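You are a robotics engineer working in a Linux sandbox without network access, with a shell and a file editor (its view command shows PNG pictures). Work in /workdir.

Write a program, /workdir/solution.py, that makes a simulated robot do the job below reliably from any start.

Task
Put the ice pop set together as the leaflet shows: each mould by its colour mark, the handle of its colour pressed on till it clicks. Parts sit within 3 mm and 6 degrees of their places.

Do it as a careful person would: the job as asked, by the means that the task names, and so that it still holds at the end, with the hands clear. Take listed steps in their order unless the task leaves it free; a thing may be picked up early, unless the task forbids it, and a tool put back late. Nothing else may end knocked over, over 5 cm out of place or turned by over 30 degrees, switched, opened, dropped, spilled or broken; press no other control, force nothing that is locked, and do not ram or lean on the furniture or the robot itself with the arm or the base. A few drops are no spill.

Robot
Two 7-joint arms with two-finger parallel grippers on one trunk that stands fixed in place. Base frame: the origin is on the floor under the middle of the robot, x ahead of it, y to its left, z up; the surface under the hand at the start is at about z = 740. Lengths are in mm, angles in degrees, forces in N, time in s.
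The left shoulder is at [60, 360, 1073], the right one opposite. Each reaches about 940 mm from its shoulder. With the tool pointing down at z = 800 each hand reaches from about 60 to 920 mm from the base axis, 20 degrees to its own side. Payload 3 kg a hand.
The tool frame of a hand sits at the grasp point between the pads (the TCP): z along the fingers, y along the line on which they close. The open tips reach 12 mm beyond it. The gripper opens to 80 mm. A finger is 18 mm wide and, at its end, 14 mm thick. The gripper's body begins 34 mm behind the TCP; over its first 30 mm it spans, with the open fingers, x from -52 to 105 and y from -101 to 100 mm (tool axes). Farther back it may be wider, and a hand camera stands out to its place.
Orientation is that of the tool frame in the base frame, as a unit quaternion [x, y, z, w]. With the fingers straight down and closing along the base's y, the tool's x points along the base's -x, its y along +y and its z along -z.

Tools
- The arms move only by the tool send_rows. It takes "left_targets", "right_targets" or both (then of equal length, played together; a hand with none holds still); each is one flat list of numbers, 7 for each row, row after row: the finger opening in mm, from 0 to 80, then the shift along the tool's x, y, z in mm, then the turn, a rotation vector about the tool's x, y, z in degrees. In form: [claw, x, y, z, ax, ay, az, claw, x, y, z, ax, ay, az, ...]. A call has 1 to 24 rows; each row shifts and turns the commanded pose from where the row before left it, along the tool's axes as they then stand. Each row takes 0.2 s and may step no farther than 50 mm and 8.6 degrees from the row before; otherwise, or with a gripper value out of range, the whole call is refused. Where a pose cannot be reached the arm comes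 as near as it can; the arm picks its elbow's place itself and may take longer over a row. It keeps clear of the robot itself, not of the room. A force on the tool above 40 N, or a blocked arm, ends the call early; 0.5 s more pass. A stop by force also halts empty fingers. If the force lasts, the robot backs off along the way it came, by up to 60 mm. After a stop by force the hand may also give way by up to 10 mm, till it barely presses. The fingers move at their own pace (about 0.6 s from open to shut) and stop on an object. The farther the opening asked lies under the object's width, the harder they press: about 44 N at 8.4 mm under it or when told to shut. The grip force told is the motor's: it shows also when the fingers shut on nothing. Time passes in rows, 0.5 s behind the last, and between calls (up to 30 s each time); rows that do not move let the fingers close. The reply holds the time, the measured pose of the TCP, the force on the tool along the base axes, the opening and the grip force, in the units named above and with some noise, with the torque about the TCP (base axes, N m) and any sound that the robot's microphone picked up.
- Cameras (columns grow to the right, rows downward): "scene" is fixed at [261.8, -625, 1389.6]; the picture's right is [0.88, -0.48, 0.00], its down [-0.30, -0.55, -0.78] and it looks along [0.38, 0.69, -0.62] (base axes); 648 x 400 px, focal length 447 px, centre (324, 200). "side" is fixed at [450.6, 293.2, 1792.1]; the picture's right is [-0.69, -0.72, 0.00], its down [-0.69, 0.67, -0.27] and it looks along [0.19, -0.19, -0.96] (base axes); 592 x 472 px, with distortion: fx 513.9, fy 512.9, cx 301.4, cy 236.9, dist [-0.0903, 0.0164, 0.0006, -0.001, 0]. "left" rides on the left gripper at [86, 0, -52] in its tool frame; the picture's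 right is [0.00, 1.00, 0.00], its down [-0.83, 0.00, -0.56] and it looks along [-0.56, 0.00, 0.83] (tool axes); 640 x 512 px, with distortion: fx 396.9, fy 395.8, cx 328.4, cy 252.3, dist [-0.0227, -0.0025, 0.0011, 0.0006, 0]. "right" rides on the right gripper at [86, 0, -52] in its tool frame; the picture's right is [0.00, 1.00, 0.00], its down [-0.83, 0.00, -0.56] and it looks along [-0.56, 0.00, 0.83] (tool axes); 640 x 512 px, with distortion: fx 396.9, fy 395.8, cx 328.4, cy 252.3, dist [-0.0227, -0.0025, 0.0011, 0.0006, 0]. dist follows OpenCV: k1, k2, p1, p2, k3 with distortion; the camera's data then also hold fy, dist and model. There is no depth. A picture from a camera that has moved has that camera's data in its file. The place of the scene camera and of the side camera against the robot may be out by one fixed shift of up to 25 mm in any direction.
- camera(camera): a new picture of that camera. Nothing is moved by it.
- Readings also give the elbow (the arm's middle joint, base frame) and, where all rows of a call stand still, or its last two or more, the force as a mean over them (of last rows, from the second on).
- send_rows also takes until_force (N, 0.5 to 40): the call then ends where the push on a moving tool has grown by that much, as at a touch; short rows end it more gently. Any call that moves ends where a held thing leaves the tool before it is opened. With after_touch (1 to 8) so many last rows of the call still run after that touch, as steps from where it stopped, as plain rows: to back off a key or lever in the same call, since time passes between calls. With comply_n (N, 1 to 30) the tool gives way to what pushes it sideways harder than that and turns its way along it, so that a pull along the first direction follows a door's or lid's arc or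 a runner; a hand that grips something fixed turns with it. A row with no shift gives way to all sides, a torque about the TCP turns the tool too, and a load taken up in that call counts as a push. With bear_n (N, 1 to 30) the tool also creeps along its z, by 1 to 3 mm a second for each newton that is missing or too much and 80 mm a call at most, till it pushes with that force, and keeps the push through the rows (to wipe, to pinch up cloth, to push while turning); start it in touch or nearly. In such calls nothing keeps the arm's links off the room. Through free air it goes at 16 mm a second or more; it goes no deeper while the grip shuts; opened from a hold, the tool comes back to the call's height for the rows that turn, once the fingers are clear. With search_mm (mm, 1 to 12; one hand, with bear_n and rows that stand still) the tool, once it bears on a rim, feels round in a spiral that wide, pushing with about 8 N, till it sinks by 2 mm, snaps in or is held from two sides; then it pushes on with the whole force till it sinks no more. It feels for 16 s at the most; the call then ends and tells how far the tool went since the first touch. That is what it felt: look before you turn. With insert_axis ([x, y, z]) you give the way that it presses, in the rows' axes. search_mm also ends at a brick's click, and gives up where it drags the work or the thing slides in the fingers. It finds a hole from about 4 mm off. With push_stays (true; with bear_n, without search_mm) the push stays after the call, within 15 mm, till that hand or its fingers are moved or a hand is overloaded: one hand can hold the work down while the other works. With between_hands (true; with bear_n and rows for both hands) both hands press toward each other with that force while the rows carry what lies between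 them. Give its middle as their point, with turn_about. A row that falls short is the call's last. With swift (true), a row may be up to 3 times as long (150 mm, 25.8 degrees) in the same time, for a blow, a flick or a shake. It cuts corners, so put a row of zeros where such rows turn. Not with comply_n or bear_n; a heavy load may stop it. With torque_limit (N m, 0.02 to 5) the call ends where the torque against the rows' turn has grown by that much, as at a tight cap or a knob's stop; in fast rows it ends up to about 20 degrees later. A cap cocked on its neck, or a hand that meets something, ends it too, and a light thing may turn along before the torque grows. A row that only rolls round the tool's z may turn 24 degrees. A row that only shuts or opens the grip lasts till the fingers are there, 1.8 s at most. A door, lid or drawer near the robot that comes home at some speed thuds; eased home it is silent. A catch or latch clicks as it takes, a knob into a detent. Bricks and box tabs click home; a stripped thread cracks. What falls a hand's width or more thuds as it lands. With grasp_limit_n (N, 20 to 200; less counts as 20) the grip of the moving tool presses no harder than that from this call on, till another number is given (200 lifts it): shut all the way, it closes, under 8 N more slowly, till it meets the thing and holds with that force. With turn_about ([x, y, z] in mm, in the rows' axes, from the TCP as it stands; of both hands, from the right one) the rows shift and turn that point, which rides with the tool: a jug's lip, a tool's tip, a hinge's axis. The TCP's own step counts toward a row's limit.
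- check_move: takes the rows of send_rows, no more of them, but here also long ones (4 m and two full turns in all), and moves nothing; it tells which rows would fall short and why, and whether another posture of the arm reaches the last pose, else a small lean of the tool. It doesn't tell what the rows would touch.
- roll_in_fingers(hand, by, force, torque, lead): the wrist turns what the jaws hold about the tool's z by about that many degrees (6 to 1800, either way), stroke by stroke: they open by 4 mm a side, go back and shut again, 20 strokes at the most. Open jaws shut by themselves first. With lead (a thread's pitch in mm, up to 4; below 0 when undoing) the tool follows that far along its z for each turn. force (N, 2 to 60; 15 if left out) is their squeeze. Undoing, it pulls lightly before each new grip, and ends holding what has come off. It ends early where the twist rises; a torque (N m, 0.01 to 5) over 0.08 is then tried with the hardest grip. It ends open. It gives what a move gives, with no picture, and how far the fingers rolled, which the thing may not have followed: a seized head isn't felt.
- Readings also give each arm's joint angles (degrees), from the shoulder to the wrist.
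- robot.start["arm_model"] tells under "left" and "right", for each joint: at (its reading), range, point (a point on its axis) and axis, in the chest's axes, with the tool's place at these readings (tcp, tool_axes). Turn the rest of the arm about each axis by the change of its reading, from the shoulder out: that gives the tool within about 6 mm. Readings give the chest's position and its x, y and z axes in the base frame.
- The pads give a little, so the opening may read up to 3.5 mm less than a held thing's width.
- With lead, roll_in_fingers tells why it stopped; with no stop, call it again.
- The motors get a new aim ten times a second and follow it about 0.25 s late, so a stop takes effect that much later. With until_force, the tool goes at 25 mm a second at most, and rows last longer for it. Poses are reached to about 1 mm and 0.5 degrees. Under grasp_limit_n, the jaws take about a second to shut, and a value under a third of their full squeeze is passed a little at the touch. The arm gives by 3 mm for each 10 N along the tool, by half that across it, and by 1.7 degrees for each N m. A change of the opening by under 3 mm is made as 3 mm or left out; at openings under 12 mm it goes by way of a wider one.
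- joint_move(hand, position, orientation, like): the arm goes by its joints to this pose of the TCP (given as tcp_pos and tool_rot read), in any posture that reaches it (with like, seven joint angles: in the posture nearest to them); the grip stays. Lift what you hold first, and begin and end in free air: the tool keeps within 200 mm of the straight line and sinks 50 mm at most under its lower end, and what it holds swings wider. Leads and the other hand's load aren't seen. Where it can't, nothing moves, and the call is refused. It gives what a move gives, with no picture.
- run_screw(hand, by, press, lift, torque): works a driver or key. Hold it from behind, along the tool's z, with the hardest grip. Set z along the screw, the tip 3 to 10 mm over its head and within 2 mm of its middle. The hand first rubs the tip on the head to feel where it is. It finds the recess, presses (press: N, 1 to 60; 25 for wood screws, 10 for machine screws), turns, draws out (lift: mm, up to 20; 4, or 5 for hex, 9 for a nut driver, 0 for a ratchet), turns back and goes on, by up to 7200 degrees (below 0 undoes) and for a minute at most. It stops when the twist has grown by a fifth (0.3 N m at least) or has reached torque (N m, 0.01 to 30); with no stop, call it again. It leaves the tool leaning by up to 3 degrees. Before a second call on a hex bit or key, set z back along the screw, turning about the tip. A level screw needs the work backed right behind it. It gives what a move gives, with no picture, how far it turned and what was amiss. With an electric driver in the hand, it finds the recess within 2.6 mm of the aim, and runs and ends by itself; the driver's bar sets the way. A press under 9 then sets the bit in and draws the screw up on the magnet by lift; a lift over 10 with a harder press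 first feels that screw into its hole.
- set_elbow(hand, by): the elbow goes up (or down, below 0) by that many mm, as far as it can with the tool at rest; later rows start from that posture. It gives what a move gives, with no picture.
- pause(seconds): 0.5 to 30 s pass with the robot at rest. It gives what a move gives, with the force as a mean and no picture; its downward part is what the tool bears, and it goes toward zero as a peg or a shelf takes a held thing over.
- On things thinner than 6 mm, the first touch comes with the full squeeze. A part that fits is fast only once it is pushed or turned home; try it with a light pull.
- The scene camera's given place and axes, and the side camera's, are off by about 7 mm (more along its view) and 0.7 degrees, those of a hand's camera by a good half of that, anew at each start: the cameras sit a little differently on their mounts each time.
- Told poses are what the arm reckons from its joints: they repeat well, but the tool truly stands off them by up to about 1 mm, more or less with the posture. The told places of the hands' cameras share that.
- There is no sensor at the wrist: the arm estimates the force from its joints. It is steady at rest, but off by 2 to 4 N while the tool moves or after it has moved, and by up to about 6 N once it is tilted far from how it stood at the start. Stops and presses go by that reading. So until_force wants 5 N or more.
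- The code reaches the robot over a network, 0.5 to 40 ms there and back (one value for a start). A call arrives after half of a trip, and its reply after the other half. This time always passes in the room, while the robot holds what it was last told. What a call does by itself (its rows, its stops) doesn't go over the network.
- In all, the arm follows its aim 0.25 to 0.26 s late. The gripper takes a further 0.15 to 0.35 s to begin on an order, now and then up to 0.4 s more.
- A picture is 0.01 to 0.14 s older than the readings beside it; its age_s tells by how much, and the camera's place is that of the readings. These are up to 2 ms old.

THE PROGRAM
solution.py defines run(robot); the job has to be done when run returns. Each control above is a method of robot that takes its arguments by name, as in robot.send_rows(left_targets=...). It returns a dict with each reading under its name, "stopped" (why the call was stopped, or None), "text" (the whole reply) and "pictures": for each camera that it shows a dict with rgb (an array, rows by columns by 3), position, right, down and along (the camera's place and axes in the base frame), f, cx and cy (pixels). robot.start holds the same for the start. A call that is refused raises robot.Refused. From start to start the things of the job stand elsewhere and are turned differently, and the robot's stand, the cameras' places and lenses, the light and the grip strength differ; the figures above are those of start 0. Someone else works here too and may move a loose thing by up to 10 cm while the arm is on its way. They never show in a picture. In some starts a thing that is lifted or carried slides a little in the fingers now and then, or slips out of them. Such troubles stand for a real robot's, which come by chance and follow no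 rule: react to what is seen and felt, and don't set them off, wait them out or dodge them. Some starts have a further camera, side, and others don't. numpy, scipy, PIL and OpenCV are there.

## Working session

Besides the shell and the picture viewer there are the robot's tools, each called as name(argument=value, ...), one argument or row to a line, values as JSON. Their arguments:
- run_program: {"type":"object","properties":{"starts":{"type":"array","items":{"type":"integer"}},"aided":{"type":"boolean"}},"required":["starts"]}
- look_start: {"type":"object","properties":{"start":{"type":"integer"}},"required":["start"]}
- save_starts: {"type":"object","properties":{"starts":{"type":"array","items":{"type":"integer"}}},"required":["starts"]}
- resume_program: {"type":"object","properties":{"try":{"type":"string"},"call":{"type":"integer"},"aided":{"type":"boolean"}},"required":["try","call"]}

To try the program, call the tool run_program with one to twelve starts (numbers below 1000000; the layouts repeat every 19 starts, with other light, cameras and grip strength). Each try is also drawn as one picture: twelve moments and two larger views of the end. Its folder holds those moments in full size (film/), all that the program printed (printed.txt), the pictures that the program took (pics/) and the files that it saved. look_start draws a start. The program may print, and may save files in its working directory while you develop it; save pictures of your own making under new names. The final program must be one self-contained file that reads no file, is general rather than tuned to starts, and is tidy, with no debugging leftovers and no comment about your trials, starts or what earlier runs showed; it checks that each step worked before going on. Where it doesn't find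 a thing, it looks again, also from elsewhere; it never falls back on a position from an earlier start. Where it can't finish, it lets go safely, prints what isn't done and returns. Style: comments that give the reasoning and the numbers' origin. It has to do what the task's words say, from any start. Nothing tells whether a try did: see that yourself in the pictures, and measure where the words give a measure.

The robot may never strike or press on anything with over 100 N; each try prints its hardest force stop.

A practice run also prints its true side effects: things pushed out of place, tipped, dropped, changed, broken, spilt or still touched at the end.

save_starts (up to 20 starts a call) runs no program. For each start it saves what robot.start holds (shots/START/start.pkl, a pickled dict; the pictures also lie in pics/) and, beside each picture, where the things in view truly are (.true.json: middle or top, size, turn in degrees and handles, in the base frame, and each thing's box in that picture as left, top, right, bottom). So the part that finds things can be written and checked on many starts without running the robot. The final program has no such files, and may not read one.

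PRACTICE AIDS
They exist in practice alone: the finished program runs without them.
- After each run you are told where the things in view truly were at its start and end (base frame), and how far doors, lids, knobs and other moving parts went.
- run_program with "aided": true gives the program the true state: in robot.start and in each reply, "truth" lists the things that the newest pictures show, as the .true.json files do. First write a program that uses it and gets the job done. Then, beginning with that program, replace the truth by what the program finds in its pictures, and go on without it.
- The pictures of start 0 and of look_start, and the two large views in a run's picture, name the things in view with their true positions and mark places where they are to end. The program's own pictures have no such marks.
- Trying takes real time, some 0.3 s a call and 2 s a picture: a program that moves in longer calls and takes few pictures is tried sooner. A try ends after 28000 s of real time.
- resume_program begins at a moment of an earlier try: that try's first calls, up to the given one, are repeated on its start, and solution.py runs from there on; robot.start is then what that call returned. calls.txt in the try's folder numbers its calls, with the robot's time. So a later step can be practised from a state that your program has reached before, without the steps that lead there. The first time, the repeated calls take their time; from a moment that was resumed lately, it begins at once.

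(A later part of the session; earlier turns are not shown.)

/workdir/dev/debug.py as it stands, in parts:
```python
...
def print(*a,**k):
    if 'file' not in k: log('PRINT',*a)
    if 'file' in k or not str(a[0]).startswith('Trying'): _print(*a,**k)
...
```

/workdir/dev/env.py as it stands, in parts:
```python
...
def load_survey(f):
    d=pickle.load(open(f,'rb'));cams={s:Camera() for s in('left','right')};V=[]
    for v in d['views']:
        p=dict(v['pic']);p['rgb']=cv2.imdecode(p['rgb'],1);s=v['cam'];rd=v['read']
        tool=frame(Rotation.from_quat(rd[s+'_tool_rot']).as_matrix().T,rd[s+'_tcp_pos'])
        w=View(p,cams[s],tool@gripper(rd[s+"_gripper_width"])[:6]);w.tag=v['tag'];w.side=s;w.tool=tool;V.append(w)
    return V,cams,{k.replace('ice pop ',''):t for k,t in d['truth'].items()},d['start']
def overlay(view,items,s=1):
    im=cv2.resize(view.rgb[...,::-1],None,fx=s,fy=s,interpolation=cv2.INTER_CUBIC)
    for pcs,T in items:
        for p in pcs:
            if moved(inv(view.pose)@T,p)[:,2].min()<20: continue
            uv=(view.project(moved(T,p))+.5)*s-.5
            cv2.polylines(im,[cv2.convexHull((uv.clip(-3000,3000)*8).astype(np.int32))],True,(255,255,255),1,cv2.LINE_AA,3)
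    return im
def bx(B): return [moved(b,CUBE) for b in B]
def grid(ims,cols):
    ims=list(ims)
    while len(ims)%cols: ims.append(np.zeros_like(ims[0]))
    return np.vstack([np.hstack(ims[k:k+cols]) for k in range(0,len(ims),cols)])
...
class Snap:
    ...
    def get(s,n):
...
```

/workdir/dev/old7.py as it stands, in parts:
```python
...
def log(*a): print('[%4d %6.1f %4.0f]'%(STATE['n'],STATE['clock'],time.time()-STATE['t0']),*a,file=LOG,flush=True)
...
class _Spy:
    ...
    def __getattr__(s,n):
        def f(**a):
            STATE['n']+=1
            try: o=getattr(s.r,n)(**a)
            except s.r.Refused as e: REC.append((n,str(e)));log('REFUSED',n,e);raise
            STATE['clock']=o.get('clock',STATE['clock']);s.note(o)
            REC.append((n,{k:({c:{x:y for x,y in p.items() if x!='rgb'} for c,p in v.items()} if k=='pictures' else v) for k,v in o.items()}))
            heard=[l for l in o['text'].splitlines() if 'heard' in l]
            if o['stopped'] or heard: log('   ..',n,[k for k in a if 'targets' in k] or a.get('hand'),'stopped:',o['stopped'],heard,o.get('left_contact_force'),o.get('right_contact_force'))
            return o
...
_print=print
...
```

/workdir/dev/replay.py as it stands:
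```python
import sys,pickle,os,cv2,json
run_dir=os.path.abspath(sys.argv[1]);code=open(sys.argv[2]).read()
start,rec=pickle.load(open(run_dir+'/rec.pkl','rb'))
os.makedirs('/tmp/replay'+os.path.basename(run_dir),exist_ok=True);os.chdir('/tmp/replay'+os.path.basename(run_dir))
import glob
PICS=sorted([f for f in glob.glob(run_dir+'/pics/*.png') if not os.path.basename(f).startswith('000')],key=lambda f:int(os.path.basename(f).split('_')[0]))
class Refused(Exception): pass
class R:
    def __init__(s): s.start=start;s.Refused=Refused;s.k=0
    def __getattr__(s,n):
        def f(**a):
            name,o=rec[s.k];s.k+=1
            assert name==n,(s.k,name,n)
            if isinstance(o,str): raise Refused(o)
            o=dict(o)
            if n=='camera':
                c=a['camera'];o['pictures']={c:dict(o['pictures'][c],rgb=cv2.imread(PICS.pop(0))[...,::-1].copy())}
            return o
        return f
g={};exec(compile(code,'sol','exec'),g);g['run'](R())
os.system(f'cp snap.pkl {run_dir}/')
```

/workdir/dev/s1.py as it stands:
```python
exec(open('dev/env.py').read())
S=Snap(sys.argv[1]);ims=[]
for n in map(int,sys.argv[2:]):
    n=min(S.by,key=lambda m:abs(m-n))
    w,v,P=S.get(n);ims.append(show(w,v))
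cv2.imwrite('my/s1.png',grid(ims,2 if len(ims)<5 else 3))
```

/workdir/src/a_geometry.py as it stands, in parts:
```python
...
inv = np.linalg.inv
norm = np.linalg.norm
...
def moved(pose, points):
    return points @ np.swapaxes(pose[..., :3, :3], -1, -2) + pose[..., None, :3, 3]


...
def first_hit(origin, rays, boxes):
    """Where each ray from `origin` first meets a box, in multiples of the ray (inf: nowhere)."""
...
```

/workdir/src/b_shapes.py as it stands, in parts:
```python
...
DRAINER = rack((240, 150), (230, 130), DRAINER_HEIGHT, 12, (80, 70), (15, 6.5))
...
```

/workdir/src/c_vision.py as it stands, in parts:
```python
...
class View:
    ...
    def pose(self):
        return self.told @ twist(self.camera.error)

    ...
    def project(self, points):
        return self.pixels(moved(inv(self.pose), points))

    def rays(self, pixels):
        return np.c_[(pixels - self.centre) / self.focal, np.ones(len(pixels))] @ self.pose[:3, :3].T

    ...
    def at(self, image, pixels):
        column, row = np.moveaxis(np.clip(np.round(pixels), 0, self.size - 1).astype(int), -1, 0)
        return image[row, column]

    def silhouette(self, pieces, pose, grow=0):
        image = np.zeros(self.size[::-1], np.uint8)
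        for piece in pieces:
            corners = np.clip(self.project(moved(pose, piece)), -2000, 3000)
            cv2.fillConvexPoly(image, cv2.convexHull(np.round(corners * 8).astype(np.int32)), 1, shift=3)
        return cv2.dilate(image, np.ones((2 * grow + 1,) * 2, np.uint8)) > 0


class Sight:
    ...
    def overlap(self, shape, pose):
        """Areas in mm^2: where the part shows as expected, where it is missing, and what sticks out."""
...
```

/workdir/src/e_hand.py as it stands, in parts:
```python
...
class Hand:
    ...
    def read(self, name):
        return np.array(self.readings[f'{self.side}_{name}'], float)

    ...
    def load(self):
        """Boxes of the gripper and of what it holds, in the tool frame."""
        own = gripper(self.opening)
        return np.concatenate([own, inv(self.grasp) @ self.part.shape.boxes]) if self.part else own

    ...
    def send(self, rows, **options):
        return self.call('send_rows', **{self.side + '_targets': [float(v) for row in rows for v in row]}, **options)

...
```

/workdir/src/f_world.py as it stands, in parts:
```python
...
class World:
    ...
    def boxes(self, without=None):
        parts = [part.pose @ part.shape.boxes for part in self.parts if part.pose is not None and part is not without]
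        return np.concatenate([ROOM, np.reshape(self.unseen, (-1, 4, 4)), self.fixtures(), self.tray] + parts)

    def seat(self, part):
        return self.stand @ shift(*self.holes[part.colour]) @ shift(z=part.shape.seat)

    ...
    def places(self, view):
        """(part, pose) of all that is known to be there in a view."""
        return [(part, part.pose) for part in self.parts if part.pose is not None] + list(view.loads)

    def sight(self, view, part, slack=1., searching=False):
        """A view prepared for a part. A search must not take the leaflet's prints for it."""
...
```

View /workdir/my/s1.png

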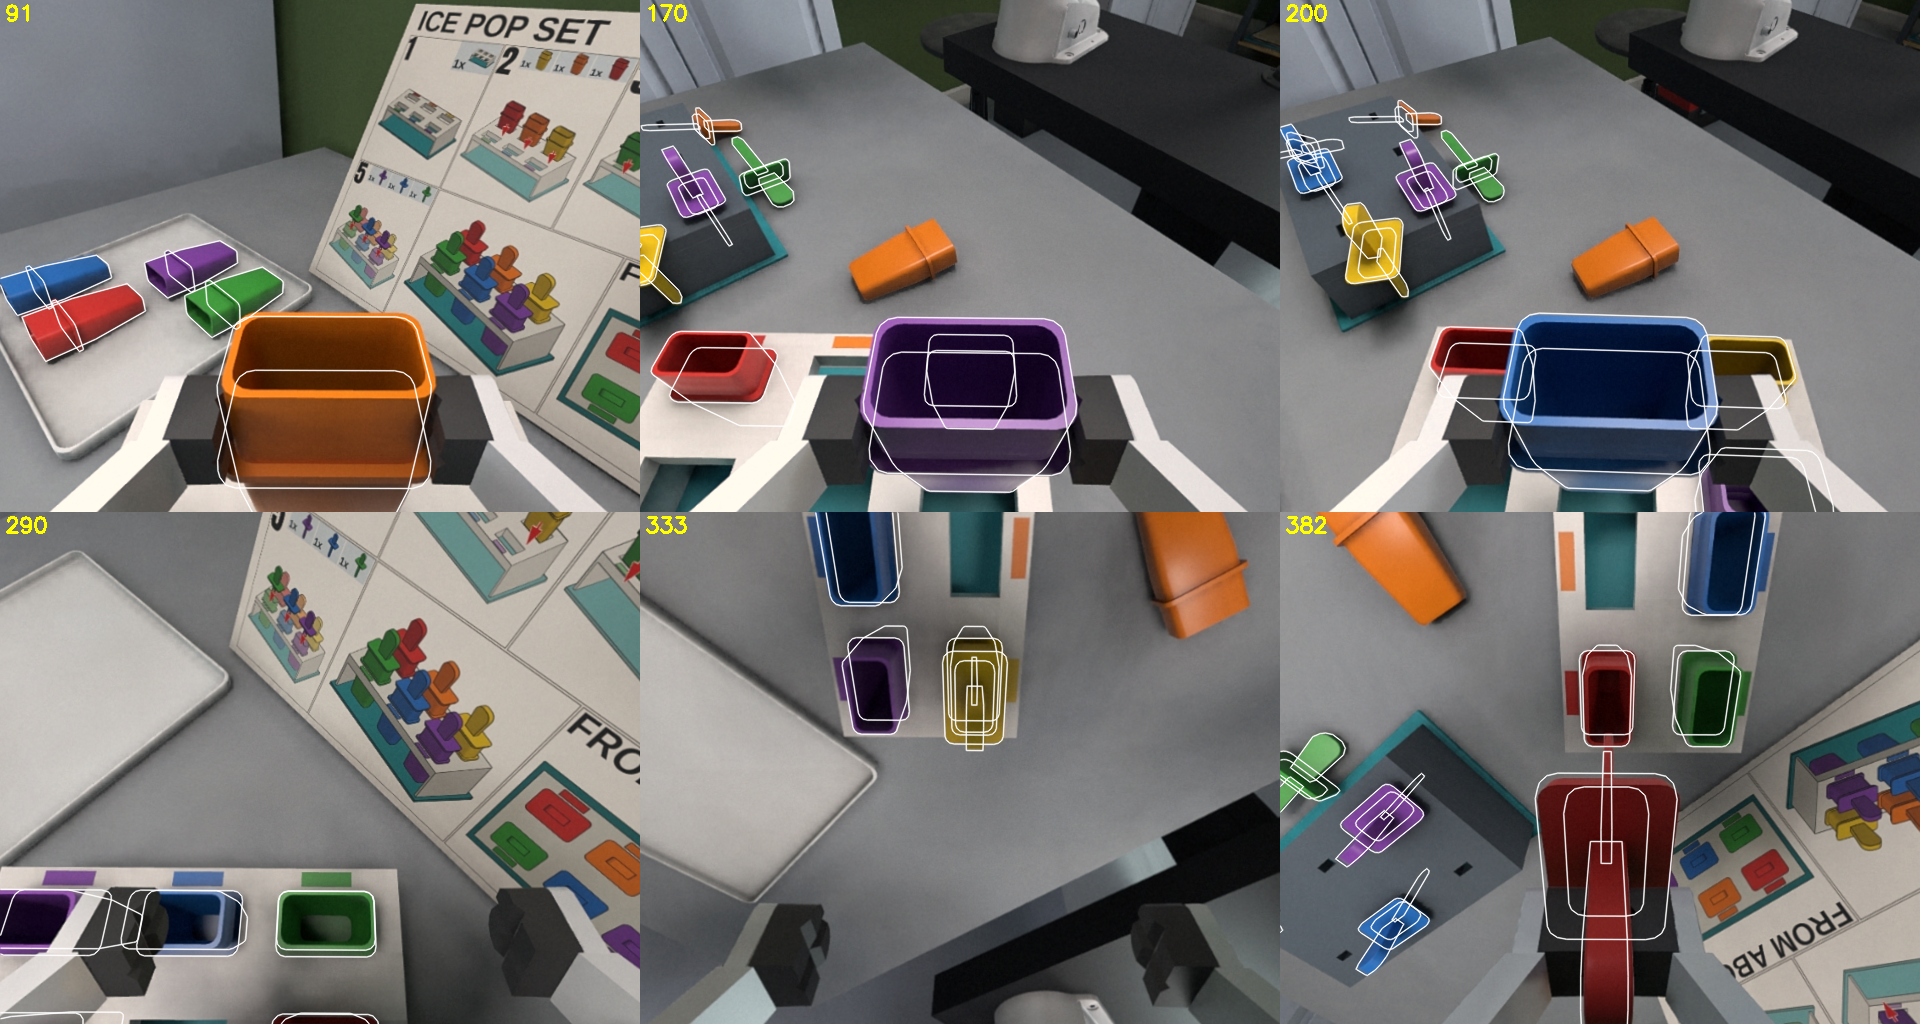

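```bash
cd /workdir && awk '{n=substr($0,2,4)+0} (n>=517&&n<=552)||(n>=793&&n<=824)' runs/007_start0/log.txt | grep -v photo | sed -e 's/the force on the tool changed.*line//; s/send_rows//' | cut -c1-260 | awk '{ $3=""; print }'; python dev/s1.py 007_start0 527 533 541 451 806 650
```

```text
[ 517  891] fit handle views 2 score 0.95 moved 4.3
[ 517  891] rest orange handle [668.3 80.1 831.2] done TRUE-err [-0.7 -0.9 2.2] tilt 0/0 off seat [-0.7 -1.9 2.8 -0.1 0.6 1. ]
[ 517  896] PICK red handle right w8 p[ 0. 0. 37.] lean0 skew 0 cost 0.7 out [ 0.3 0. 55. ]
[ 525  905] fit handle views 1 score 0.94 moved 2.0
[ 527  907] grip True opening 8.4 of 8 force 44.8 at [-0.4 0.2 -0.3 -0.2 0.3 0.2] F [-2.5 -0.8 1. ]
[ 530  912] fit handle views 1 score 0.87 moved 2.4
[ 530  912] grasp right change [-0.2 1.4 1. -0.3 -0.5 0. ] TRUE-err [-1.5 0.7 -0.1] tilt 0/0
[ 530  912] PLACE red handle right w8 p[ 0. -1. 38.] lean1 gap 0
[ 534  918] fit handle views 1 score 0.92 moved 17.3
[ 534  918] grasp right change [ 6.6 0.3 -3.5 0.3 -15.7 0.3] TRUE-err [-0.6 4.3 4.1] tilt 16/0
[ 534  918] stand share 0.96 [ 0.1 -1. -0.1 0. -0. 0.3] TRUE-err [-0.9 -0.1]
[ 536  923] .. ['right_targets'] stopped: stopped in row 15 (right hand): , as far along as the tool got [] [2.0, -0.7, -0.1] [-1.1, 0.8, 1.5]
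[ 538  927] PRINT Trying anew: the red handle did not go home.
[ 538  927] PLACE red handle right w8 p[ 6. -1. 33.] lean16 gap 0
[ 541  929] fit handle views 1 score 0.92 moved 1.3
[ 541  929] grasp right change [ 0.9 0. -0.3 0. -1.2 0.2] TRUE-err [-0. 5.9 3.3] tilt 1/16
[ 541  929] stand share 0.98 [-0.2 -0.1 -0. -0. -0. 0. ] TRUE-err [-0.8 -0.3]
[ 543  933] .. ['right_targets'] stopped: stopped in row 15 (right hand): , as far along as the tool got [] [2.1, -0.9, -0.3] [-1.6, -1.9, 2.7]
[ 545  937] PRINT Trying anew: the red handle did not go home.
[ 545  938] PLACE red handle right w8 p[ 6. -2. 33.] lean18 gap -0
[ 548  941] fit handle views 1 score 0.91 moved 0.4
[ 548  941] grasp right change [-0. 0.1 0.1 -0.2 0.2 0. ] TRUE-err [-0.1 6. 2.7] tilt 0/17
[ 548  941] stand share 0.98 [ 0.2 0.1 -0. -0. -0. -0. ] TRUE-err [-0.9 -0.1]
[ 550  946] .. ['right_targets'] stopped: stopped in row 15 (right hand): , as far along as the tool got [] [1.7, -0.6, -0.1] [-0.1, 1.0, 1.2]
[ 552  950] PRINT Trying anew: the red handle did not go home.
[ 552  953] HANDOVER red handle to left w3 p[ 0. 0. -27.] lean120 at [ 460. -130. 860.]
[ 793  1415] fit handle views 3 score 0.79 moved 2.2
[ 793  1416] fit handle views 3 score 0.79 moved 13.7
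[ 793  1416] rest blue handle [724.6 64.1 830.3] done TRUE-err [-0.4 -0.9 1.3] tilt 0/0 off seat [-0.2 -1.6 1.3 0. 0.2 -0.1]
[ 793  1422] PICK green handle right w8 p[ 0. 0. 37.] lean0 skew 0 cost 0.8 out [ 0.3 0.3 55. ]
[ 798  1432] fit handle views 1 score 0.96 moved 2.9
[ 800  1435] grip True opening 8.4 of 8 force 43.6 at [ 0.4 0. -0.4 0.1 -0.2 0.2] F [-2.5 0.6 0.6]
[ 803  1440] fit handle views 1 score 0.87 moved 2.2
[ 803  1440] grasp right change [-0. 1. 0.7 -0.2 -1. 0. ] TRUE-err [-1. 0.4 0. ] tilt 0/0
[ 803  1440] PLACE green handle right w8 p[-0. -1. 38.] lean1 gap 0
[ 806  1444] fit handle views 1 score 0.92 moved 17.0
[ 806  1444] grasp right change [ 6. 0.5 -2.7 0.3 -15.5 0.1] TRUE-err [0.2 4.8 4. ] tilt 16/0
[ 806  1445] stand share 0.93 [ 0. -0.9 -0.2 -0. -0. -0.2] TRUE-err [-0.1 0.3]
[ 808  1450] .. ['right_targets'] stopped: stopped in row 16 (right hand): , as far along as the tool got [] [-0.4, -0.7, -0.5] [-2.8, -0.4, 1.2]
[ 810  1455] PRINT Trying anew: the green handle did not go home.
[ 810  1455] PLACE green handle right w8 p[ 5. -1. 34.] lean16 gap -0
[ 813  1457] fit handle views 1 score 0.92 moved 2.3
[ 813  1457] grasp right change [ 1.6 0.1 -0.5 0. -2. 0.3] TRUE-err [-0.3 5.8 3.5] tilt 2/15
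[ 813  1458] stand share 0.98 [-0.4 -0. -0.1 -0. -0. -0.1] TRUE-err [-0.2 -0.1]
[ 815  1463] .. ['right_targets'] stopped: stopped in row 15 (right hand): , as far along as the tool got [] [-0.3, -0.8, -0.8] [-2.0, -1.3, 2.0]
[ 817  1467] PRINT Trying anew: the green handle did not go home.
[ 817  1468] PLACE green handle right w8 p[ 6. -2. 33.] lean18 gap -0
[ 820  1471] fit handle views 1 score 0.93 moved 0.3
[ 820  1471] grasp right change [ 0. 0. 0.2 0.1 -0.2 0.1] TRUE-err [0.2 5.7 3.1] tilt 0/18
[ 820  1471] stand share 0.96 [-0. -0.1 -0.1 -0. -0. 0. ] TRUE-err [-0.1 -0.1]
[ 822  1477] .. ['right_targets'] stopped: stopped in row 15 (right hand): , as far along as the tool got [] [-0.6, -0.8, -0.9] [-0.2, -1.5, 2.2]
[ 824  1481] PRINT Trying anew: the green handle did not go home.
[ 824  1484] HANDOVER green handle to left w3 p[ 0. 0. -27.] lean120 at [ 460. -130. 860.]
```

View /workdir/my/s1.png

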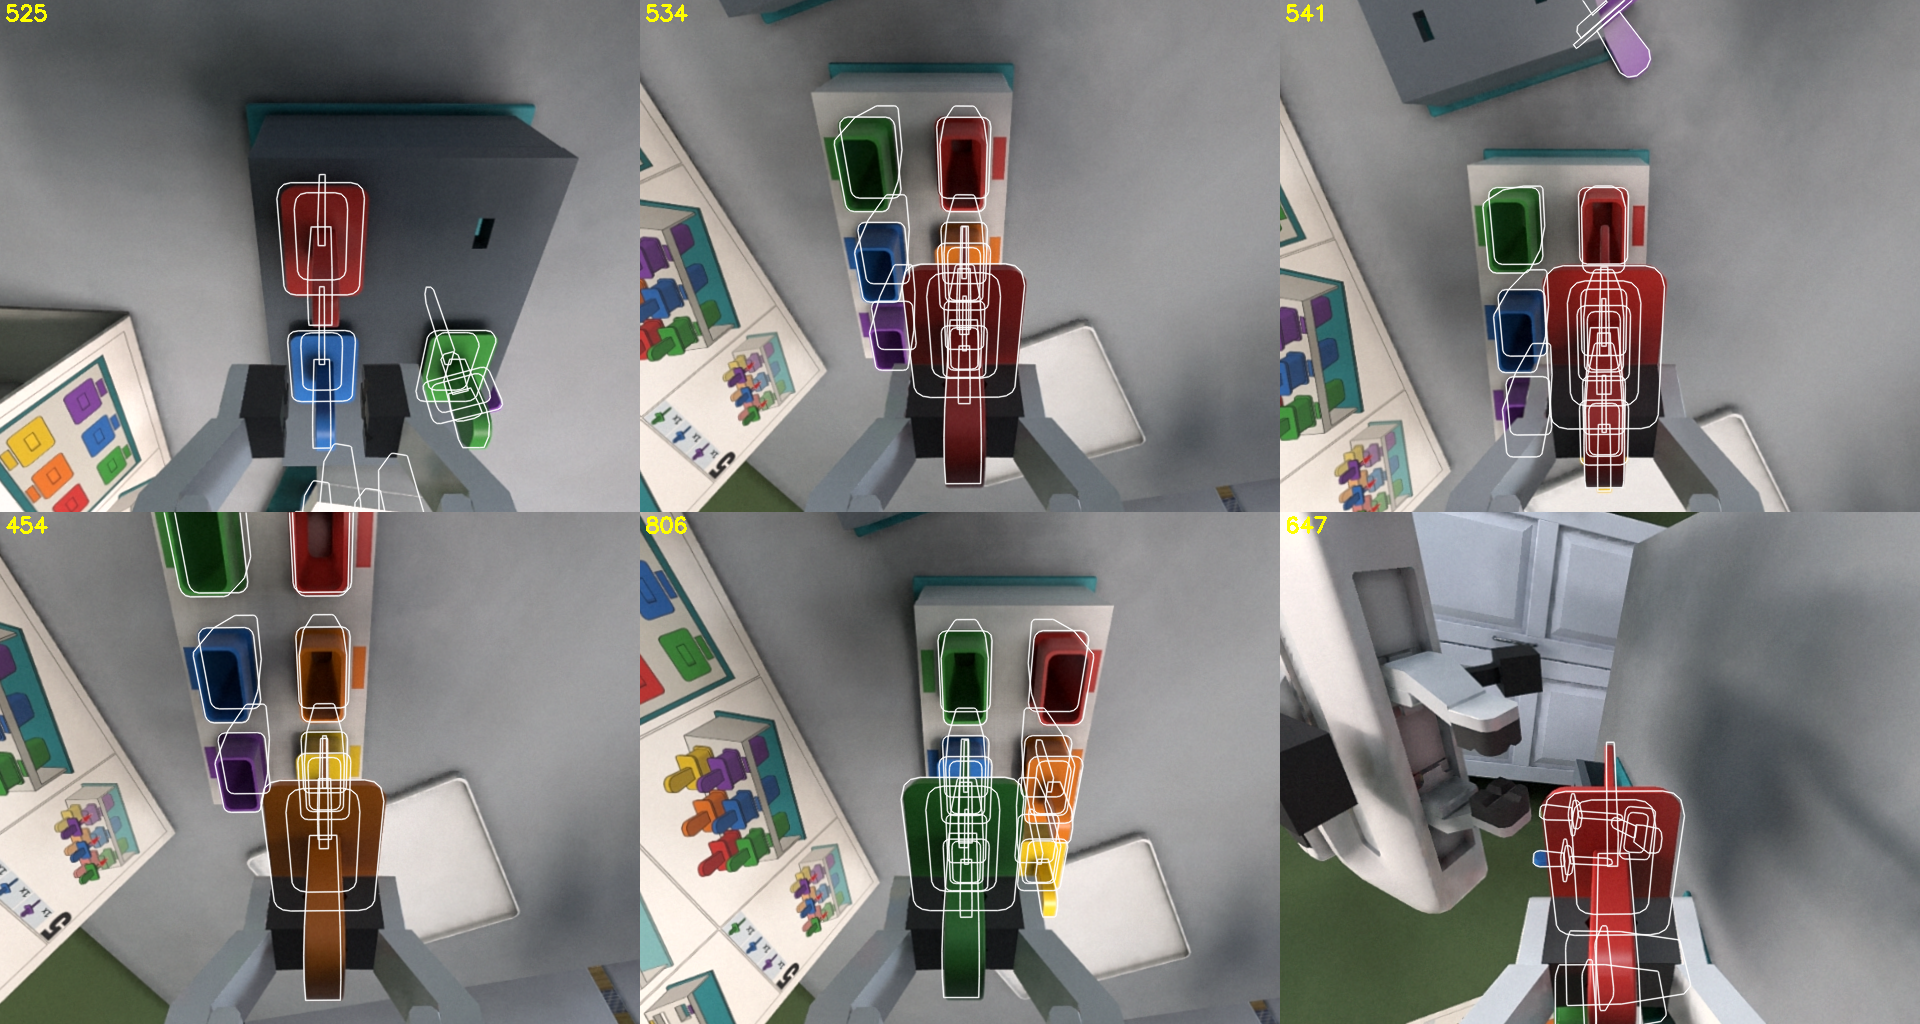

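```bash
cd /workdir && cat > dev/s2.py <<'EOF'
exec(open('dev/env.py').read())
for run in sys.argv[1:]:
    print(run)
    start,rec=pickle.load(open(f'runs/{run}/rec.pkl','rb'));S=Snap(run)
    last={};inhand={}
    for e in S.d:
        o=rec[e['n']-1][1];held=[a for a,T in e['loads']]
        for t in o.get('truth') or []:
            name=t['name'].replace('ice pop ','');c=np.array(t['centre'])
            if name==e['held']:
                loc=moved(inv(e['tool']),c[None])[0];key=(name,e['side'])
                if key in inhand and e['n']-inhand[key][1]<16 and norm(loc-inhand[key][0])>1.5: print('  slide',e['n'],name,e['side'],loc-inhand[key][0],e['why'][:1],'since',inhand[key][1])
                inhand[key]=(loc,e['n'])
            if name in held: last.pop(name,None);continue
            if name in last and norm(c-last[name][0])>2: print('  moved',last[name][1],e['n'],name,c-last[name][0],t['yaw']-last[name][2])
            last[name]=(c,e['n'],t['yaw'])
EOF
python dev/s2.py 007_start0 007_start1 007_start7; python - <<'EOF'
import pickle
s,rec=pickle.load(open('/workdir/runs/007_start0/rec.pkl','rb'))
print(rec[533][1]['truth'][:3]); print(rec[591][1]['text'][:600])
EOF
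```

```text
007_start0
  slide 78 yellow mould right [-2.6 -0.6  1.6] ['place'] since 72
  slide 120 orange mould left [-1.  -0.6  4.5] ['hand_over'] since 110
  slide 296 blue mould left [ 0.4 -1.4  0.4] ['hand_over'] since 283
  slide 353 green mould left [ 1.7 -0.9  2.3] ['place'] since 348
  slide 477 orange handle right [ 2.   0.1 -0.6] ['place'] since 470
  slide 492 orange handle right [ 4.9 -0.3 -0. ] ['hand_over'] since 477
  moved 587 597 purple handle [-2. -2.  0.] -9.0
  moved 608 613 purple handle [1. 2. 2.] 2.0
  slide 665 red handle left [-3.4  0.4 -1.7] ['place'] since 655
  slide 883 green handle right [ 3.4 -0.  -0.8] ['place'] since 876
  slide 917 green handle right [ 2.9 -0.6  0.7] ['hand_over'] since 905
007_start1
  slide 406 red handle right [-3.5  0.3 -1.3] ['place'] since 396
  slide 483 purple handle right [ 0.  -0.2  1.6] ['place'] since 475
007_start7
  slide 228 blue mould left [-1.2  0.5  1. ] ['hand_over'] since 214
  slide 577 green handle right [ 3.6 -0.1 -1.4] ['place'] since 567
[{'name': 'ice pop stand', 'centre': [696.0, 73.0, 775.0], 'size': [236.0, 132.0, 70.0], 'yaw': 73.0, 'tilt': 0, 'foot_top_z': [740.0, 810.0]}, {'name': 'red ice pop mould', 'centre': [648.0, 12.0, 793.0], 'size': [52.0, 32.0, 90.0], 'yaw': 73.0, 'tilt': 0, 'foot_top_z': [748.0, 838.0]}, {'name': 'orange ice pop mould', 'centre': [669.0, 81.0, 793.0], 'size': [52.0, 32.0, 90.0], 'yaw': -107.0, 'tilt': 0, 'foot_top_z': [748.0, 838.0]}]
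clock: 949.8
left_tcp_pos: [450.5, 419.6, 1060.1]
left_tool_rot: [0.001, 1.0, 0.0, 0.0]
left_contact_force: [0.0, -1.1, -0.1]
left_wrist_torque: [0.06, -0.14, -0.16]
left_gripper_width: 14.8
left_finger_force: 0.0
left_joint angles: [-3.7, -26.2, -4.7, 146.9, -2.4, 59.2, -6.8]
left_elbow: [-6.0, 362.9, 1392.9]
right_tcp_pos: [516.7, -93.0, 908.2]
right_tool_rot: [-0.583, 0.685, 0.432, -0.064]
right_contact_force: [-3.6, -0.2, -0.6]
right_wrist_torque: [-0.11, -0.39, -0.26]
right_gripper_width: 0.0
right_finger_force: 30.4
right_joint angles: [9.4, 26.4, 7.7, 111.6, 39.7, 78.4, -84.9]
right_elb
```

```bash
cd /workdir && cat > dev/s3.py <<'EOF'
exec(open('dev/env.py').read())
ims=[]
for a in sys.argv[1:]:
    run,n,name=a.split(',');S=Snap(run);n=min(S.by,key=lambda m:abs(m-int(n)))
    w,v,P=S.get(n);p=P[name.replace('_',' ')];T=dict((str(q),T) for q,T in w.places(v)).get(str(p))
    if T is None: T=w.seat(p)
    s=w.sight(v,p);print(a,n,s.overlap(p.shape,T))
    c=v.project(T[None,:3,3])[0];r=int(75*v.focal[0]/(inv(v.pose)@T)[2,3])
    im=v.rgb[...,::-1].copy();m=overlay(v,[(p.shape.pieces,T)]);m[v.masks[p.colour]]=(m[v.masks[p.colour]]*.4+[0,140,140]).astype(np.uint8)
    cr=lambda im:cv2.resize(cv2.getRectSubPix(im,(2*r,2*r),tuple(map(float,c))),(320,320),interpolation=cv2.INTER_CUBIC)
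    ims.append(np.vstack([cr(np.clip(im*1.3,0,255).astype(np.uint8)),cr(m)]))
cv2.imwrite('my/s3.png',grid(ims,6))
EOF
grep -E "DOUBT|fit mould.*score 0.[0-7]" runs/007_start1/log.txt | cut -c1-100 | head -30; python dev/s3.py 007_start7,296,blue_mould 007_start7,304,blue_mould 007_start7,466,blue_mould 007_start7,427,purple_mould 007_start0,273,blue_mould 007_start0,274,blue_mould 007_start0,179,red_mould 007_start0,431,orange_handle 007_start0,840,green_handle 007_start7,170,purple_mould 007_start0,688,purple_handle 007_start7,480,blue_mould
```

```text
[  50   64.9   68]       fit mould views 7 score 0.45 moved 13.7
[ 133  218.9  204]       fit mould views 1 score 0.75 moved 3.8
[ 165  268.3  249]       fit mould views 1 score 0.77 moved 6.4
[ 207  333.5  325]       fit mould views 2 score 0.62 moved 5.7
[ 207  333.5  326]       fit mould views 2 score 0.70 moved 7.0
[ 218  354.2  351]    DOUBT orange mould TRUE-err [ 2.2 -1.1 -0.3] tilt 0/0
[ 235  376.9  375]       fit mould views 2 score 0.55 moved 9.3
[ 246  397.1  397]    DOUBT blue mould TRUE-err [ 2.4 -1.1 -0.4] tilt 0/0
[ 263  421.8  422]       fit mould views 2 score 0.31 moved 14.1
[ 266  424.9  427]       fit mould views 3 score 0.58 moved 7.2
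[ 266  424.9  427]       fit mould views 3 score 0.63 moved 21.7
[ 269  429.4  433]       fit mould views 4 score 0.61 moved 5.7
[ 269  429.4  434]       fit mould views 4 score 0.65 moved 20.2
[ 275  440.2  445]       fit mould views 5 score 0.67 moved 2.8
[ 275  440.2  446]       fit mould views 5 score 0.68 moved 15.5
[ 282  452.9  459]       fit mould views 6 score 0.58 moved 3.4
[ 282  452.9  461]       fit mould views 6 score 0.61 moved 15.6
[ 320  528.6  543]    DOUBT yellow handle TRUE-err [ 2.   2.1 -0.5] tilt 0/0
[ 367  601.7  622]    DOUBT orange handle TRUE-err [ 1.5 -0.7 -0.5] tilt 0/0
[ 416  701.0  733]    DOUBT red handle TRUE-err [-0.5 -1.4 -0.5] tilt 0/0
[ 491  814.6  852]    DOUBT purple handle TRUE-err [-0.3  2.6 -0.4] tilt 0/0
[ 519  865.6  901]    DOUBT green handle TRUE-err [ 1.3 -1.  -0.2] tilt 0/0
007_start7,296,blue_mould 296 [1878.6  133.3    0. ]
007_start7,304,blue_mould 300 [2343.7  248.4    1.1]
007_start7,466,blue_mould 466 [1007.  1081.1    0. ]
007_start7,427,purple_mould 427 [203.1 607.4   0. ]
007_start0,273,blue_mould 273 [3863.2  229.7   20.1]
007_start0,274,blue_mould 274 [2938.5  584.2   14.3]
007_start0,179,red_mould 179 [8.2 0.  9.2]
007_start0,431,orange_handle 431 [1829.2   96.7   71.3]
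007_start0,840,green_handle 840 [432.5 110.7   3.4]
007_start7,170,purple_mould 170 [3056.2  206.    17.7]
007_start0,688,purple_handle 688 [911.2 280.  273.3]
007_start7,480,blue_mould 482 [1911.9  111.4    0. ]
```

View /workdir/my/s3.png

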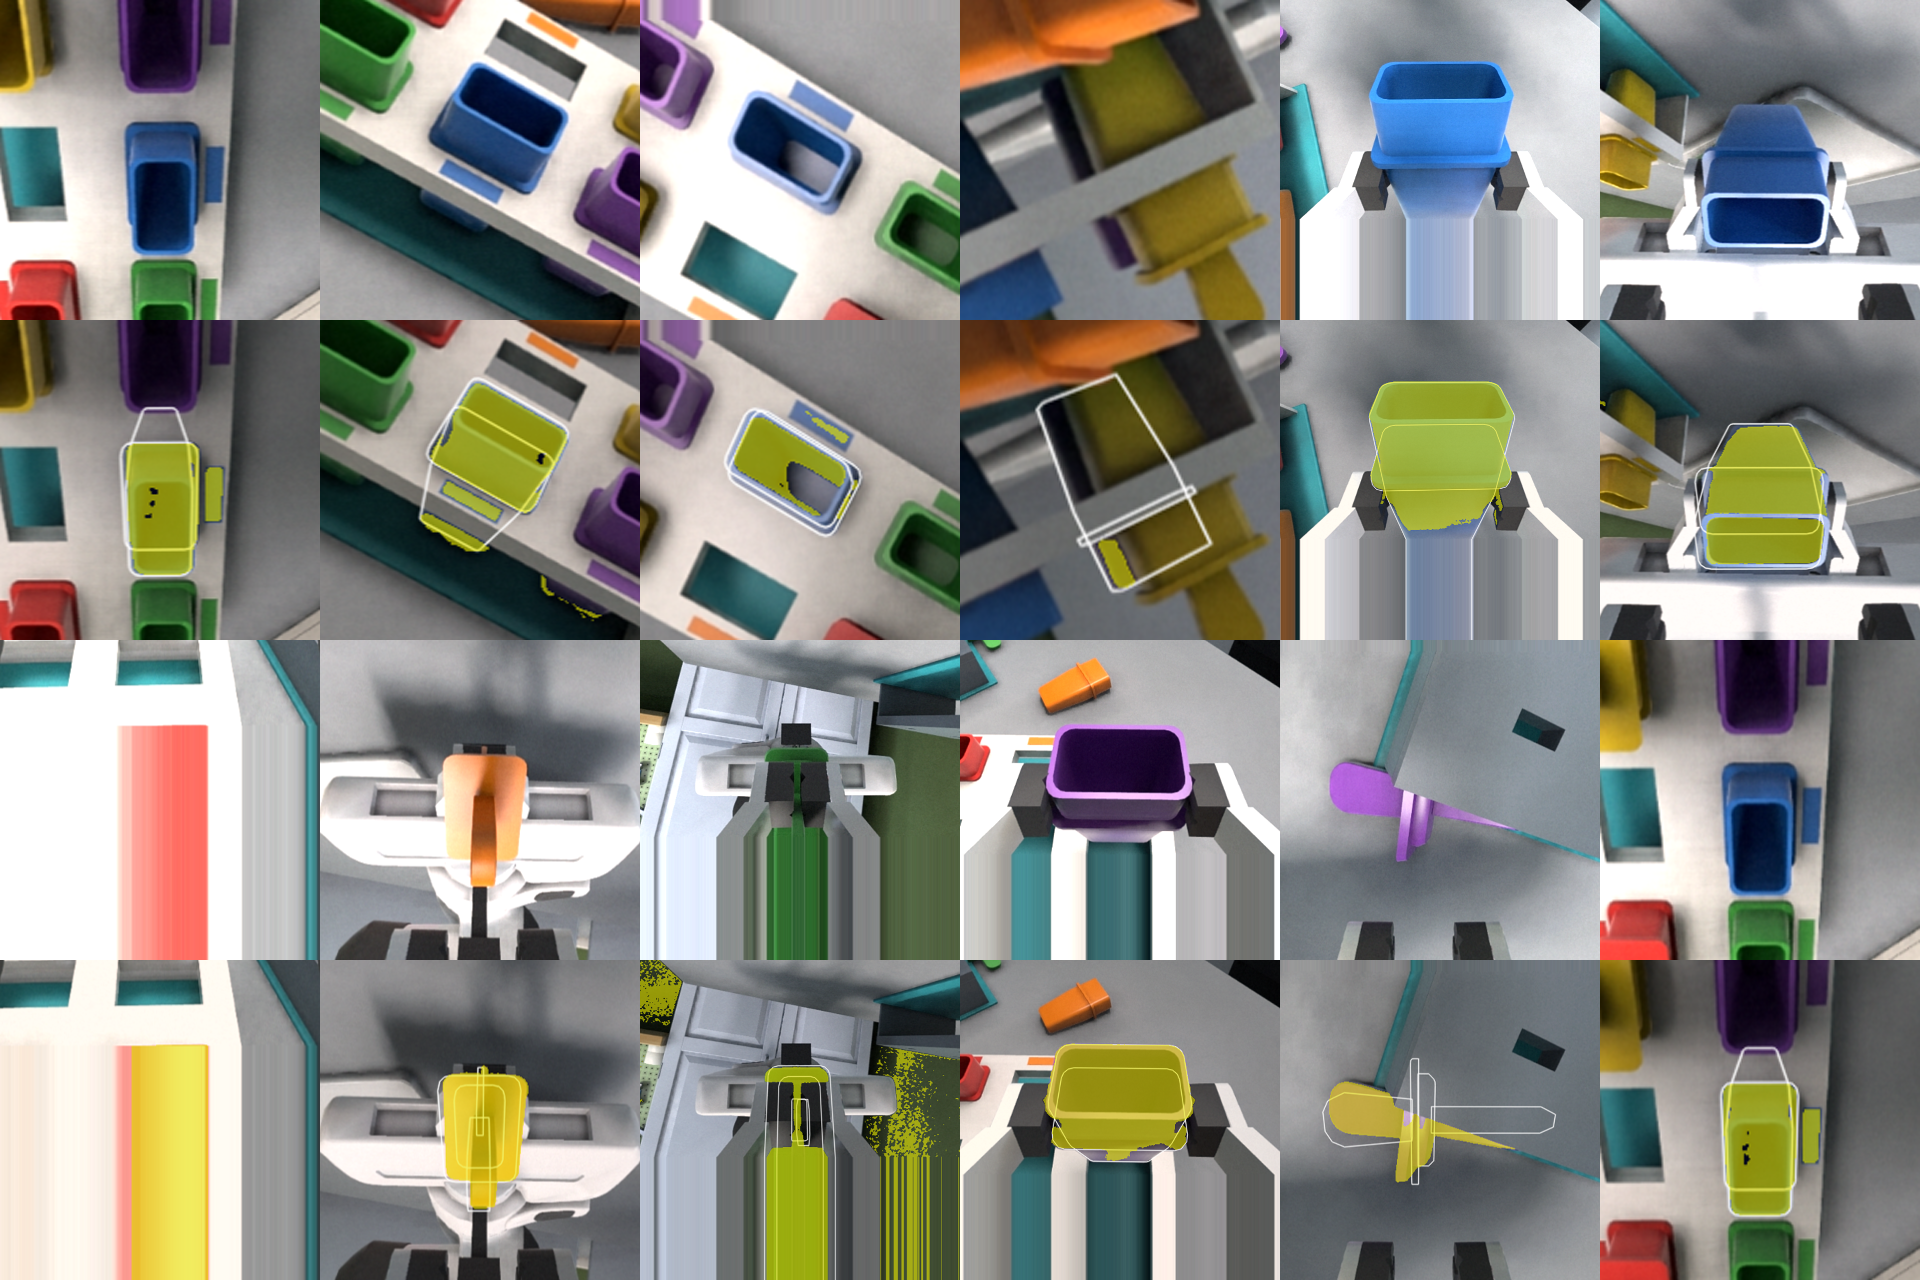

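```bash
cd /workdir && cat dev/t3.py | head -20; cat > dev/s4.py <<'EOF'
exec(open('dev/env.py').read())
import collections
D=collections.defaultdict(list)
def hsv(v):
    h=cv2.cvtColor(cv2.GaussianBlur(v.rgb.astype(np.float32)/255,(0,0),.8),cv2.COLOR_RGB2HSV);h[...,0]=(h[...,0]+30)%360-30;return h
rng=np.random.default_rng(0)
def sample(v,H,pieces,T,boxes,blk,key,run):
    m=ndimage.binary_erosion(v.silhouette(pieces,T),iterations=2);px=np.argwhere(m)[:,::-1]
    if len(px)<50: return
    px=px[rng.choice(len(px),300)];rays=v.rays(px);o=v.pose[:3,3]
    own=first_hit(o,rays,boxes);ok=(own<first_hit(o,rays,blk))
    D[key].append(np.c_[v.at(H,px[ok]),np.full(ok.sum(),run)])
for r,run in enumerate(['007_start0','007_start1','007_start7']):
    S=Snap(run)
    for n in S.by:
        w,v,P=S.get(n)
        if w.leaflet is None: continue
        H=hsv(v)
        for p,T in w.places(v):
            if (inv(v.pose)@T)[2,3]<60: continue
            s=w.sight(v,p);sample(v,H,p.shape.pieces,T,T@p.shape.boxes,s.blockers,p.colour,r)
        if (inv(v.pose)@w.drainer)[2,3]>150:
            sample(v,H,bx(DRAINER[3:]),w.drainer,w.drainer@DRAINER[3:],np.concatenate([v.robot]+[T@p.shape.boxes@np.diag([1.3,1.3,1.3,1]) for p,T in w.places(v)]),'drainer',r)
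D={k:np.vstack(a) for k,a in D.items()};pickle.dump(D,open('my/hsv.pkl','wb'))
ims=[]
for k,a in D.items():
    row=[]
    for X,Y,rx,ry in((a[:,2],a[:,1],(0,1),(0,1)),(a[:,0],a[:,1]*a[:,2],(np.median(a[:,0])-50,np.median(a[:,0])+50),(0,.6))):
        h=np.histogram2d(Y,X,100,(ry,rx))[0][::-1];im=cv2.applyColorMap((np.log1p(h)/np.log1p(h.max())*255).astype(np.uint8),cv2.COLORMAP_JET)
        im=cv2.resize(im,(270,270),interpolation=cv2.INTER_NEAREST)
        for g in range(0,270,27): im[g,::3]=255;im[::3,g]=255
        cv2.putText(im,f'{k} {rx[0]:.0f}..{rx[1]:.0f}',(3,15),0,.55,(255,255,255),2);row.append(im)
    ims.append(np.vstack(row))
cv2.imwrite('my/s4.png',np.hstack(ims))
EOF
python dev/s4.py
```

```text
exec(open('dev/env.py').read())
fix=pickle.load(open('my/fix.pkl','rb'));leaf=pickle.load(open('my/leaf.pkl','rb'));out={}
for f in sorted(fix)[int(sys.argv[1])::2]:
    V,cams,tr,st=load_survey(f);S,D,err,holes=fix[f];L=leaf[f]
    for s in cams: cams[s].error=err[s]
    block=np.concatenate([S@STAND,D@DRAINER,L@LEAFLET]);P={}
    for shape,region in((MOULD,[(480,900),(120,700),(742,830)]),(HANDLE,[(450,920),(-520,30),(742,870)])):
        for c in COLOURS:
            t=time.time()
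            tw=[([MARK_PIECES[norm(HOLES-holes[c],axis=1).argmin()]],S),([moved(LEAFLET[0],CUBE)],L)]
            sg=[Sight(v,c,np.concatenate([v.robot,block]),tw) for v in V]
            T,q=search(shape,sg,region);k=tr[c+' '+shape.name];P[c,shape.name]=T
            if T is None: print(f[9:16],c,shape.name,'NONE',k['centre']);continue
            tilt=np.degrees(np.arccos(T[2,2]));e=T[:3,3]-k['centre']
            if shape is HANDLE or q<.8 or norm(e)>2.5: print(f[9:16],c,shape.name,'q %.2f'%q,'err',e,'tilt %.0f/%d'%(tilt,k['tilt']),'t %.1f'%(time.time()-t),flush=True)
    out[f]=P
pickle.dump(out,open('my/parts%s.pkl'%sys.argv[1],'wb'))
```

View /workdir/my/s4.png

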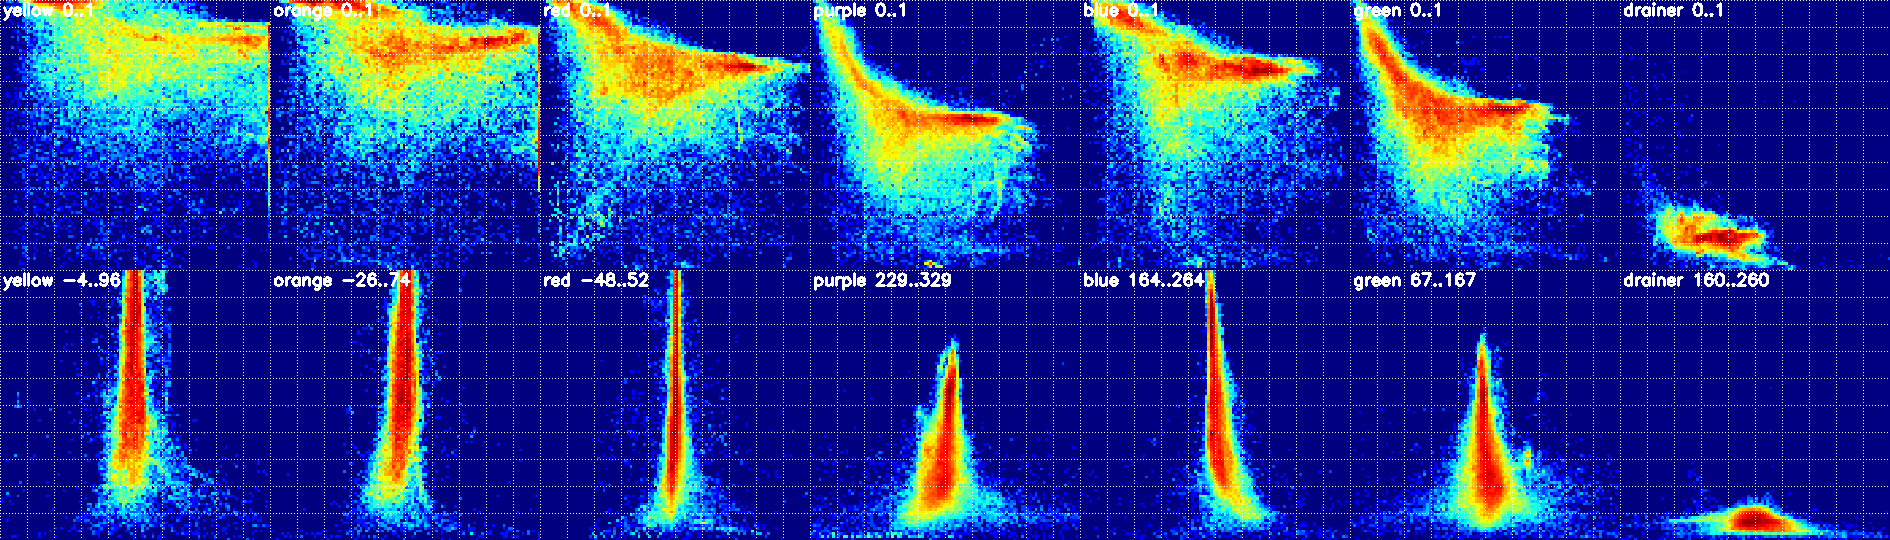

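```bash
cd /workdir && cat > dev/s5.py <<'EOF'
exec(open('dev/env.py').read())
fix=pickle.load(open('my/fix.pkl','rb'))
for f in sorted(fix):
    V,cams,tr,st=load_survey(f);S,D,err,holes=fix[f]
    for s in cams: cams[s].error=err[s]
    out=[]
    for v in V:
        H=cv2.cvtColor(cv2.GaussianBlur(v.rgb.astype(np.float32)/255,(0,0),.8),cv2.COLOR_RGB2HSV)
        if (inv(v.pose)@D)[2,3]<150: continue
        m=ndimage.binary_erosion(v.silhouette(bx(DRAINER[1:]),D),iterations=4)&~ndimage.binary_dilation(v.masks['any']|v.masks['teal'],iterations=4)&(H[...,0]>200)&(H[...,0]<235)
        if m.sum()>500: out.append(np.c_[H[m][:,1],H[m][:,1]*H[m][:,2]])
    a=np.vstack(out);print(f[9:16],'sat',np.percentile(a[:,0],[50,99,99.9]).round(2).tolist(),'chroma',np.percentile(a[:,1],[50,99,99.9]).round(3).tolist())
EOF
python dev/s5.py; sed -n 200,211p runs/007_start0/calls.txt | cut -c1-200; python - <<'EOF'
import pickle
s,rec=pickle.load(open('/workdir/runs/007_start0/rec.pkl','rb'))
for k in (205,206,209,210,211):
    n,o=rec[k]
    print(n,o if isinstance(o,str) else (o['left_tcp_pos'],o['left_joint angles'],o['right_tcp_pos']))
EOF
cat > /tmp/patch.py <<'EOF'
s=open('/workdir/dev/old7.py').read().replace("except s.r.Refused as e: REC.append((n,str(e)));log('REFUSED',n,e);raise","except s.r.Refused as e: _print(a);raise SystemExit")
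open('/tmp/old7b.py','w').write(s)
EOF
python /tmp/patch.py; cp runs/007_start0/snap.pkl /tmp/snap0.pkl; OMP_NUM_THREADS=1 python dev/replay.py runs/007_start0 /tmp/old7b.py; cp /tmp/snap0.pkl runs/007_start0/snap.pkl
```

```text
start1/ sat [0.1, 0.21, 0.25] chroma [0.034, 0.051, 0.055]
start12 sat [0.1, 0.23, 0.31] chroma [0.031, 0.055, 0.06]
start15 sat [0.1, 0.22, 0.37] chroma [0.033, 0.061, 0.064]
start17 sat [0.1, 0.23, 0.36] chroma [0.037, 0.058, 0.061]
start18 sat [0.09, 0.2, 0.27] chroma [0.038, 0.063, 0.066]
start2/ sat [0.1, 0.2, 0.26] chroma [0.035, 0.062, 0.065]
start4/ sat [0.11, 0.2, 0.47] chroma [0.038, 0.054, 0.06]
start6/ sat [0.1, 0.22, 0.27] chroma [0.041, 0.063, 0.069]
start7/ sat [0.11, 0.2, 0.5] chroma [0.037, 0.056, 0.061]
start8/ sat [0.1, 0.21, 0.29] chroma [0.03, 0.047, 0.053]
start9/ sat [0.09, 0.22, 0.31] chroma [0.03, 0.062, 0.068]
200 323.5 s send_rows
201 323.5 s camera
202 326.3 s send_rows
203 327.8 s send_rows
204 329.9 s send_rows
205 331.9 s send_rows
206 331.9 s camera
207 341.0 s joint_move
208 342.5 s joint_move
209 343.5 s joint_move
210 344.2 s send_rows
211 345.6 s send_rows
{'hand': 'left', 'position': [736.4215515703179, 308.096983853898, 903.1039008193038], 'like': [26.804574419162265, 32.497472521812405, -14.231788259996112, 114.30744770141231, 65.10333031693109, -5.802543471748097, 39.021985990582294], 'orientation': [-0.6586264001015617, 0.6761106243271834, -0.21494792690388143, 0.25076498455902424]}Traceback (most recent call last):
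  File "<stdin>", line 5, in <module>
KeyError: 'left_tcp_pos'
```

```bash
cd /workdir && python - <<'EOF'
import pickle
s,rec=pickle.load(open('/workdir/runs/007_start0/rec.pkl','rb'))
for k in (204,206,209,210,211):
    n,o=rec[k]
    print(n,o if isinstance(o,str) else (o['left_tcp_pos'],o['left_tool_rot'],o['left_joint angles'],o['right_tcp_pos']))
print(s['arm_model']['left']['range']); print(rec[205][1].keys(), rec[205][1]['text'])
EOF
grep -h -c REFUSED runs/007*/log.txt; grep -h "travel off" runs/007*/log.txt | cut -c1-170 | head -20
```

```text
send_rows ([693.3, 388.4, 867.8], [0.939, 0.089, 0.332, -0.026], [32.0, 35.7, -26.9, 111.1, 120.6, 0.1, 85.0], [450.1, -420.0, 1060.0])
joint_move it found no way there; nothing moved
joint_move ([627.0, 320.4, 841.7], [0.926, -0.017, 0.275, 0.257], [13.6, 23.2, -12.3, 128.7, 104.3, 32.8, 85.7], [450.1, -419.8, 1060.0])
joint_move ([489.0, 227.1, 891.0], [0.822, -0.125, 0.18, 0.525], [-3.3, 11.0, 0.5, 146.4, 87.6, 66.3, 87.0], [450.1, -419.9, 1060.0])
joint_move ([500.6, 163.7, 864.0], [0.822, -0.125, 0.18, 0.525], [1.4, 17.3, 5.3, 142.5, 97.0, 61.6, 84.1], [449.7, -420.5, 1060.0])
[[-164.0, 164.0], [-99.0, 99.0], [-164.0, 164.0], [6.0, 174.0], [-164.0, 164.0], [-33.0, 179.0], [-209.0, 119.0]]
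dict_keys(['stopped', 'text', 'taken', 'truth', 'pictures']) taken
3
0
0
```

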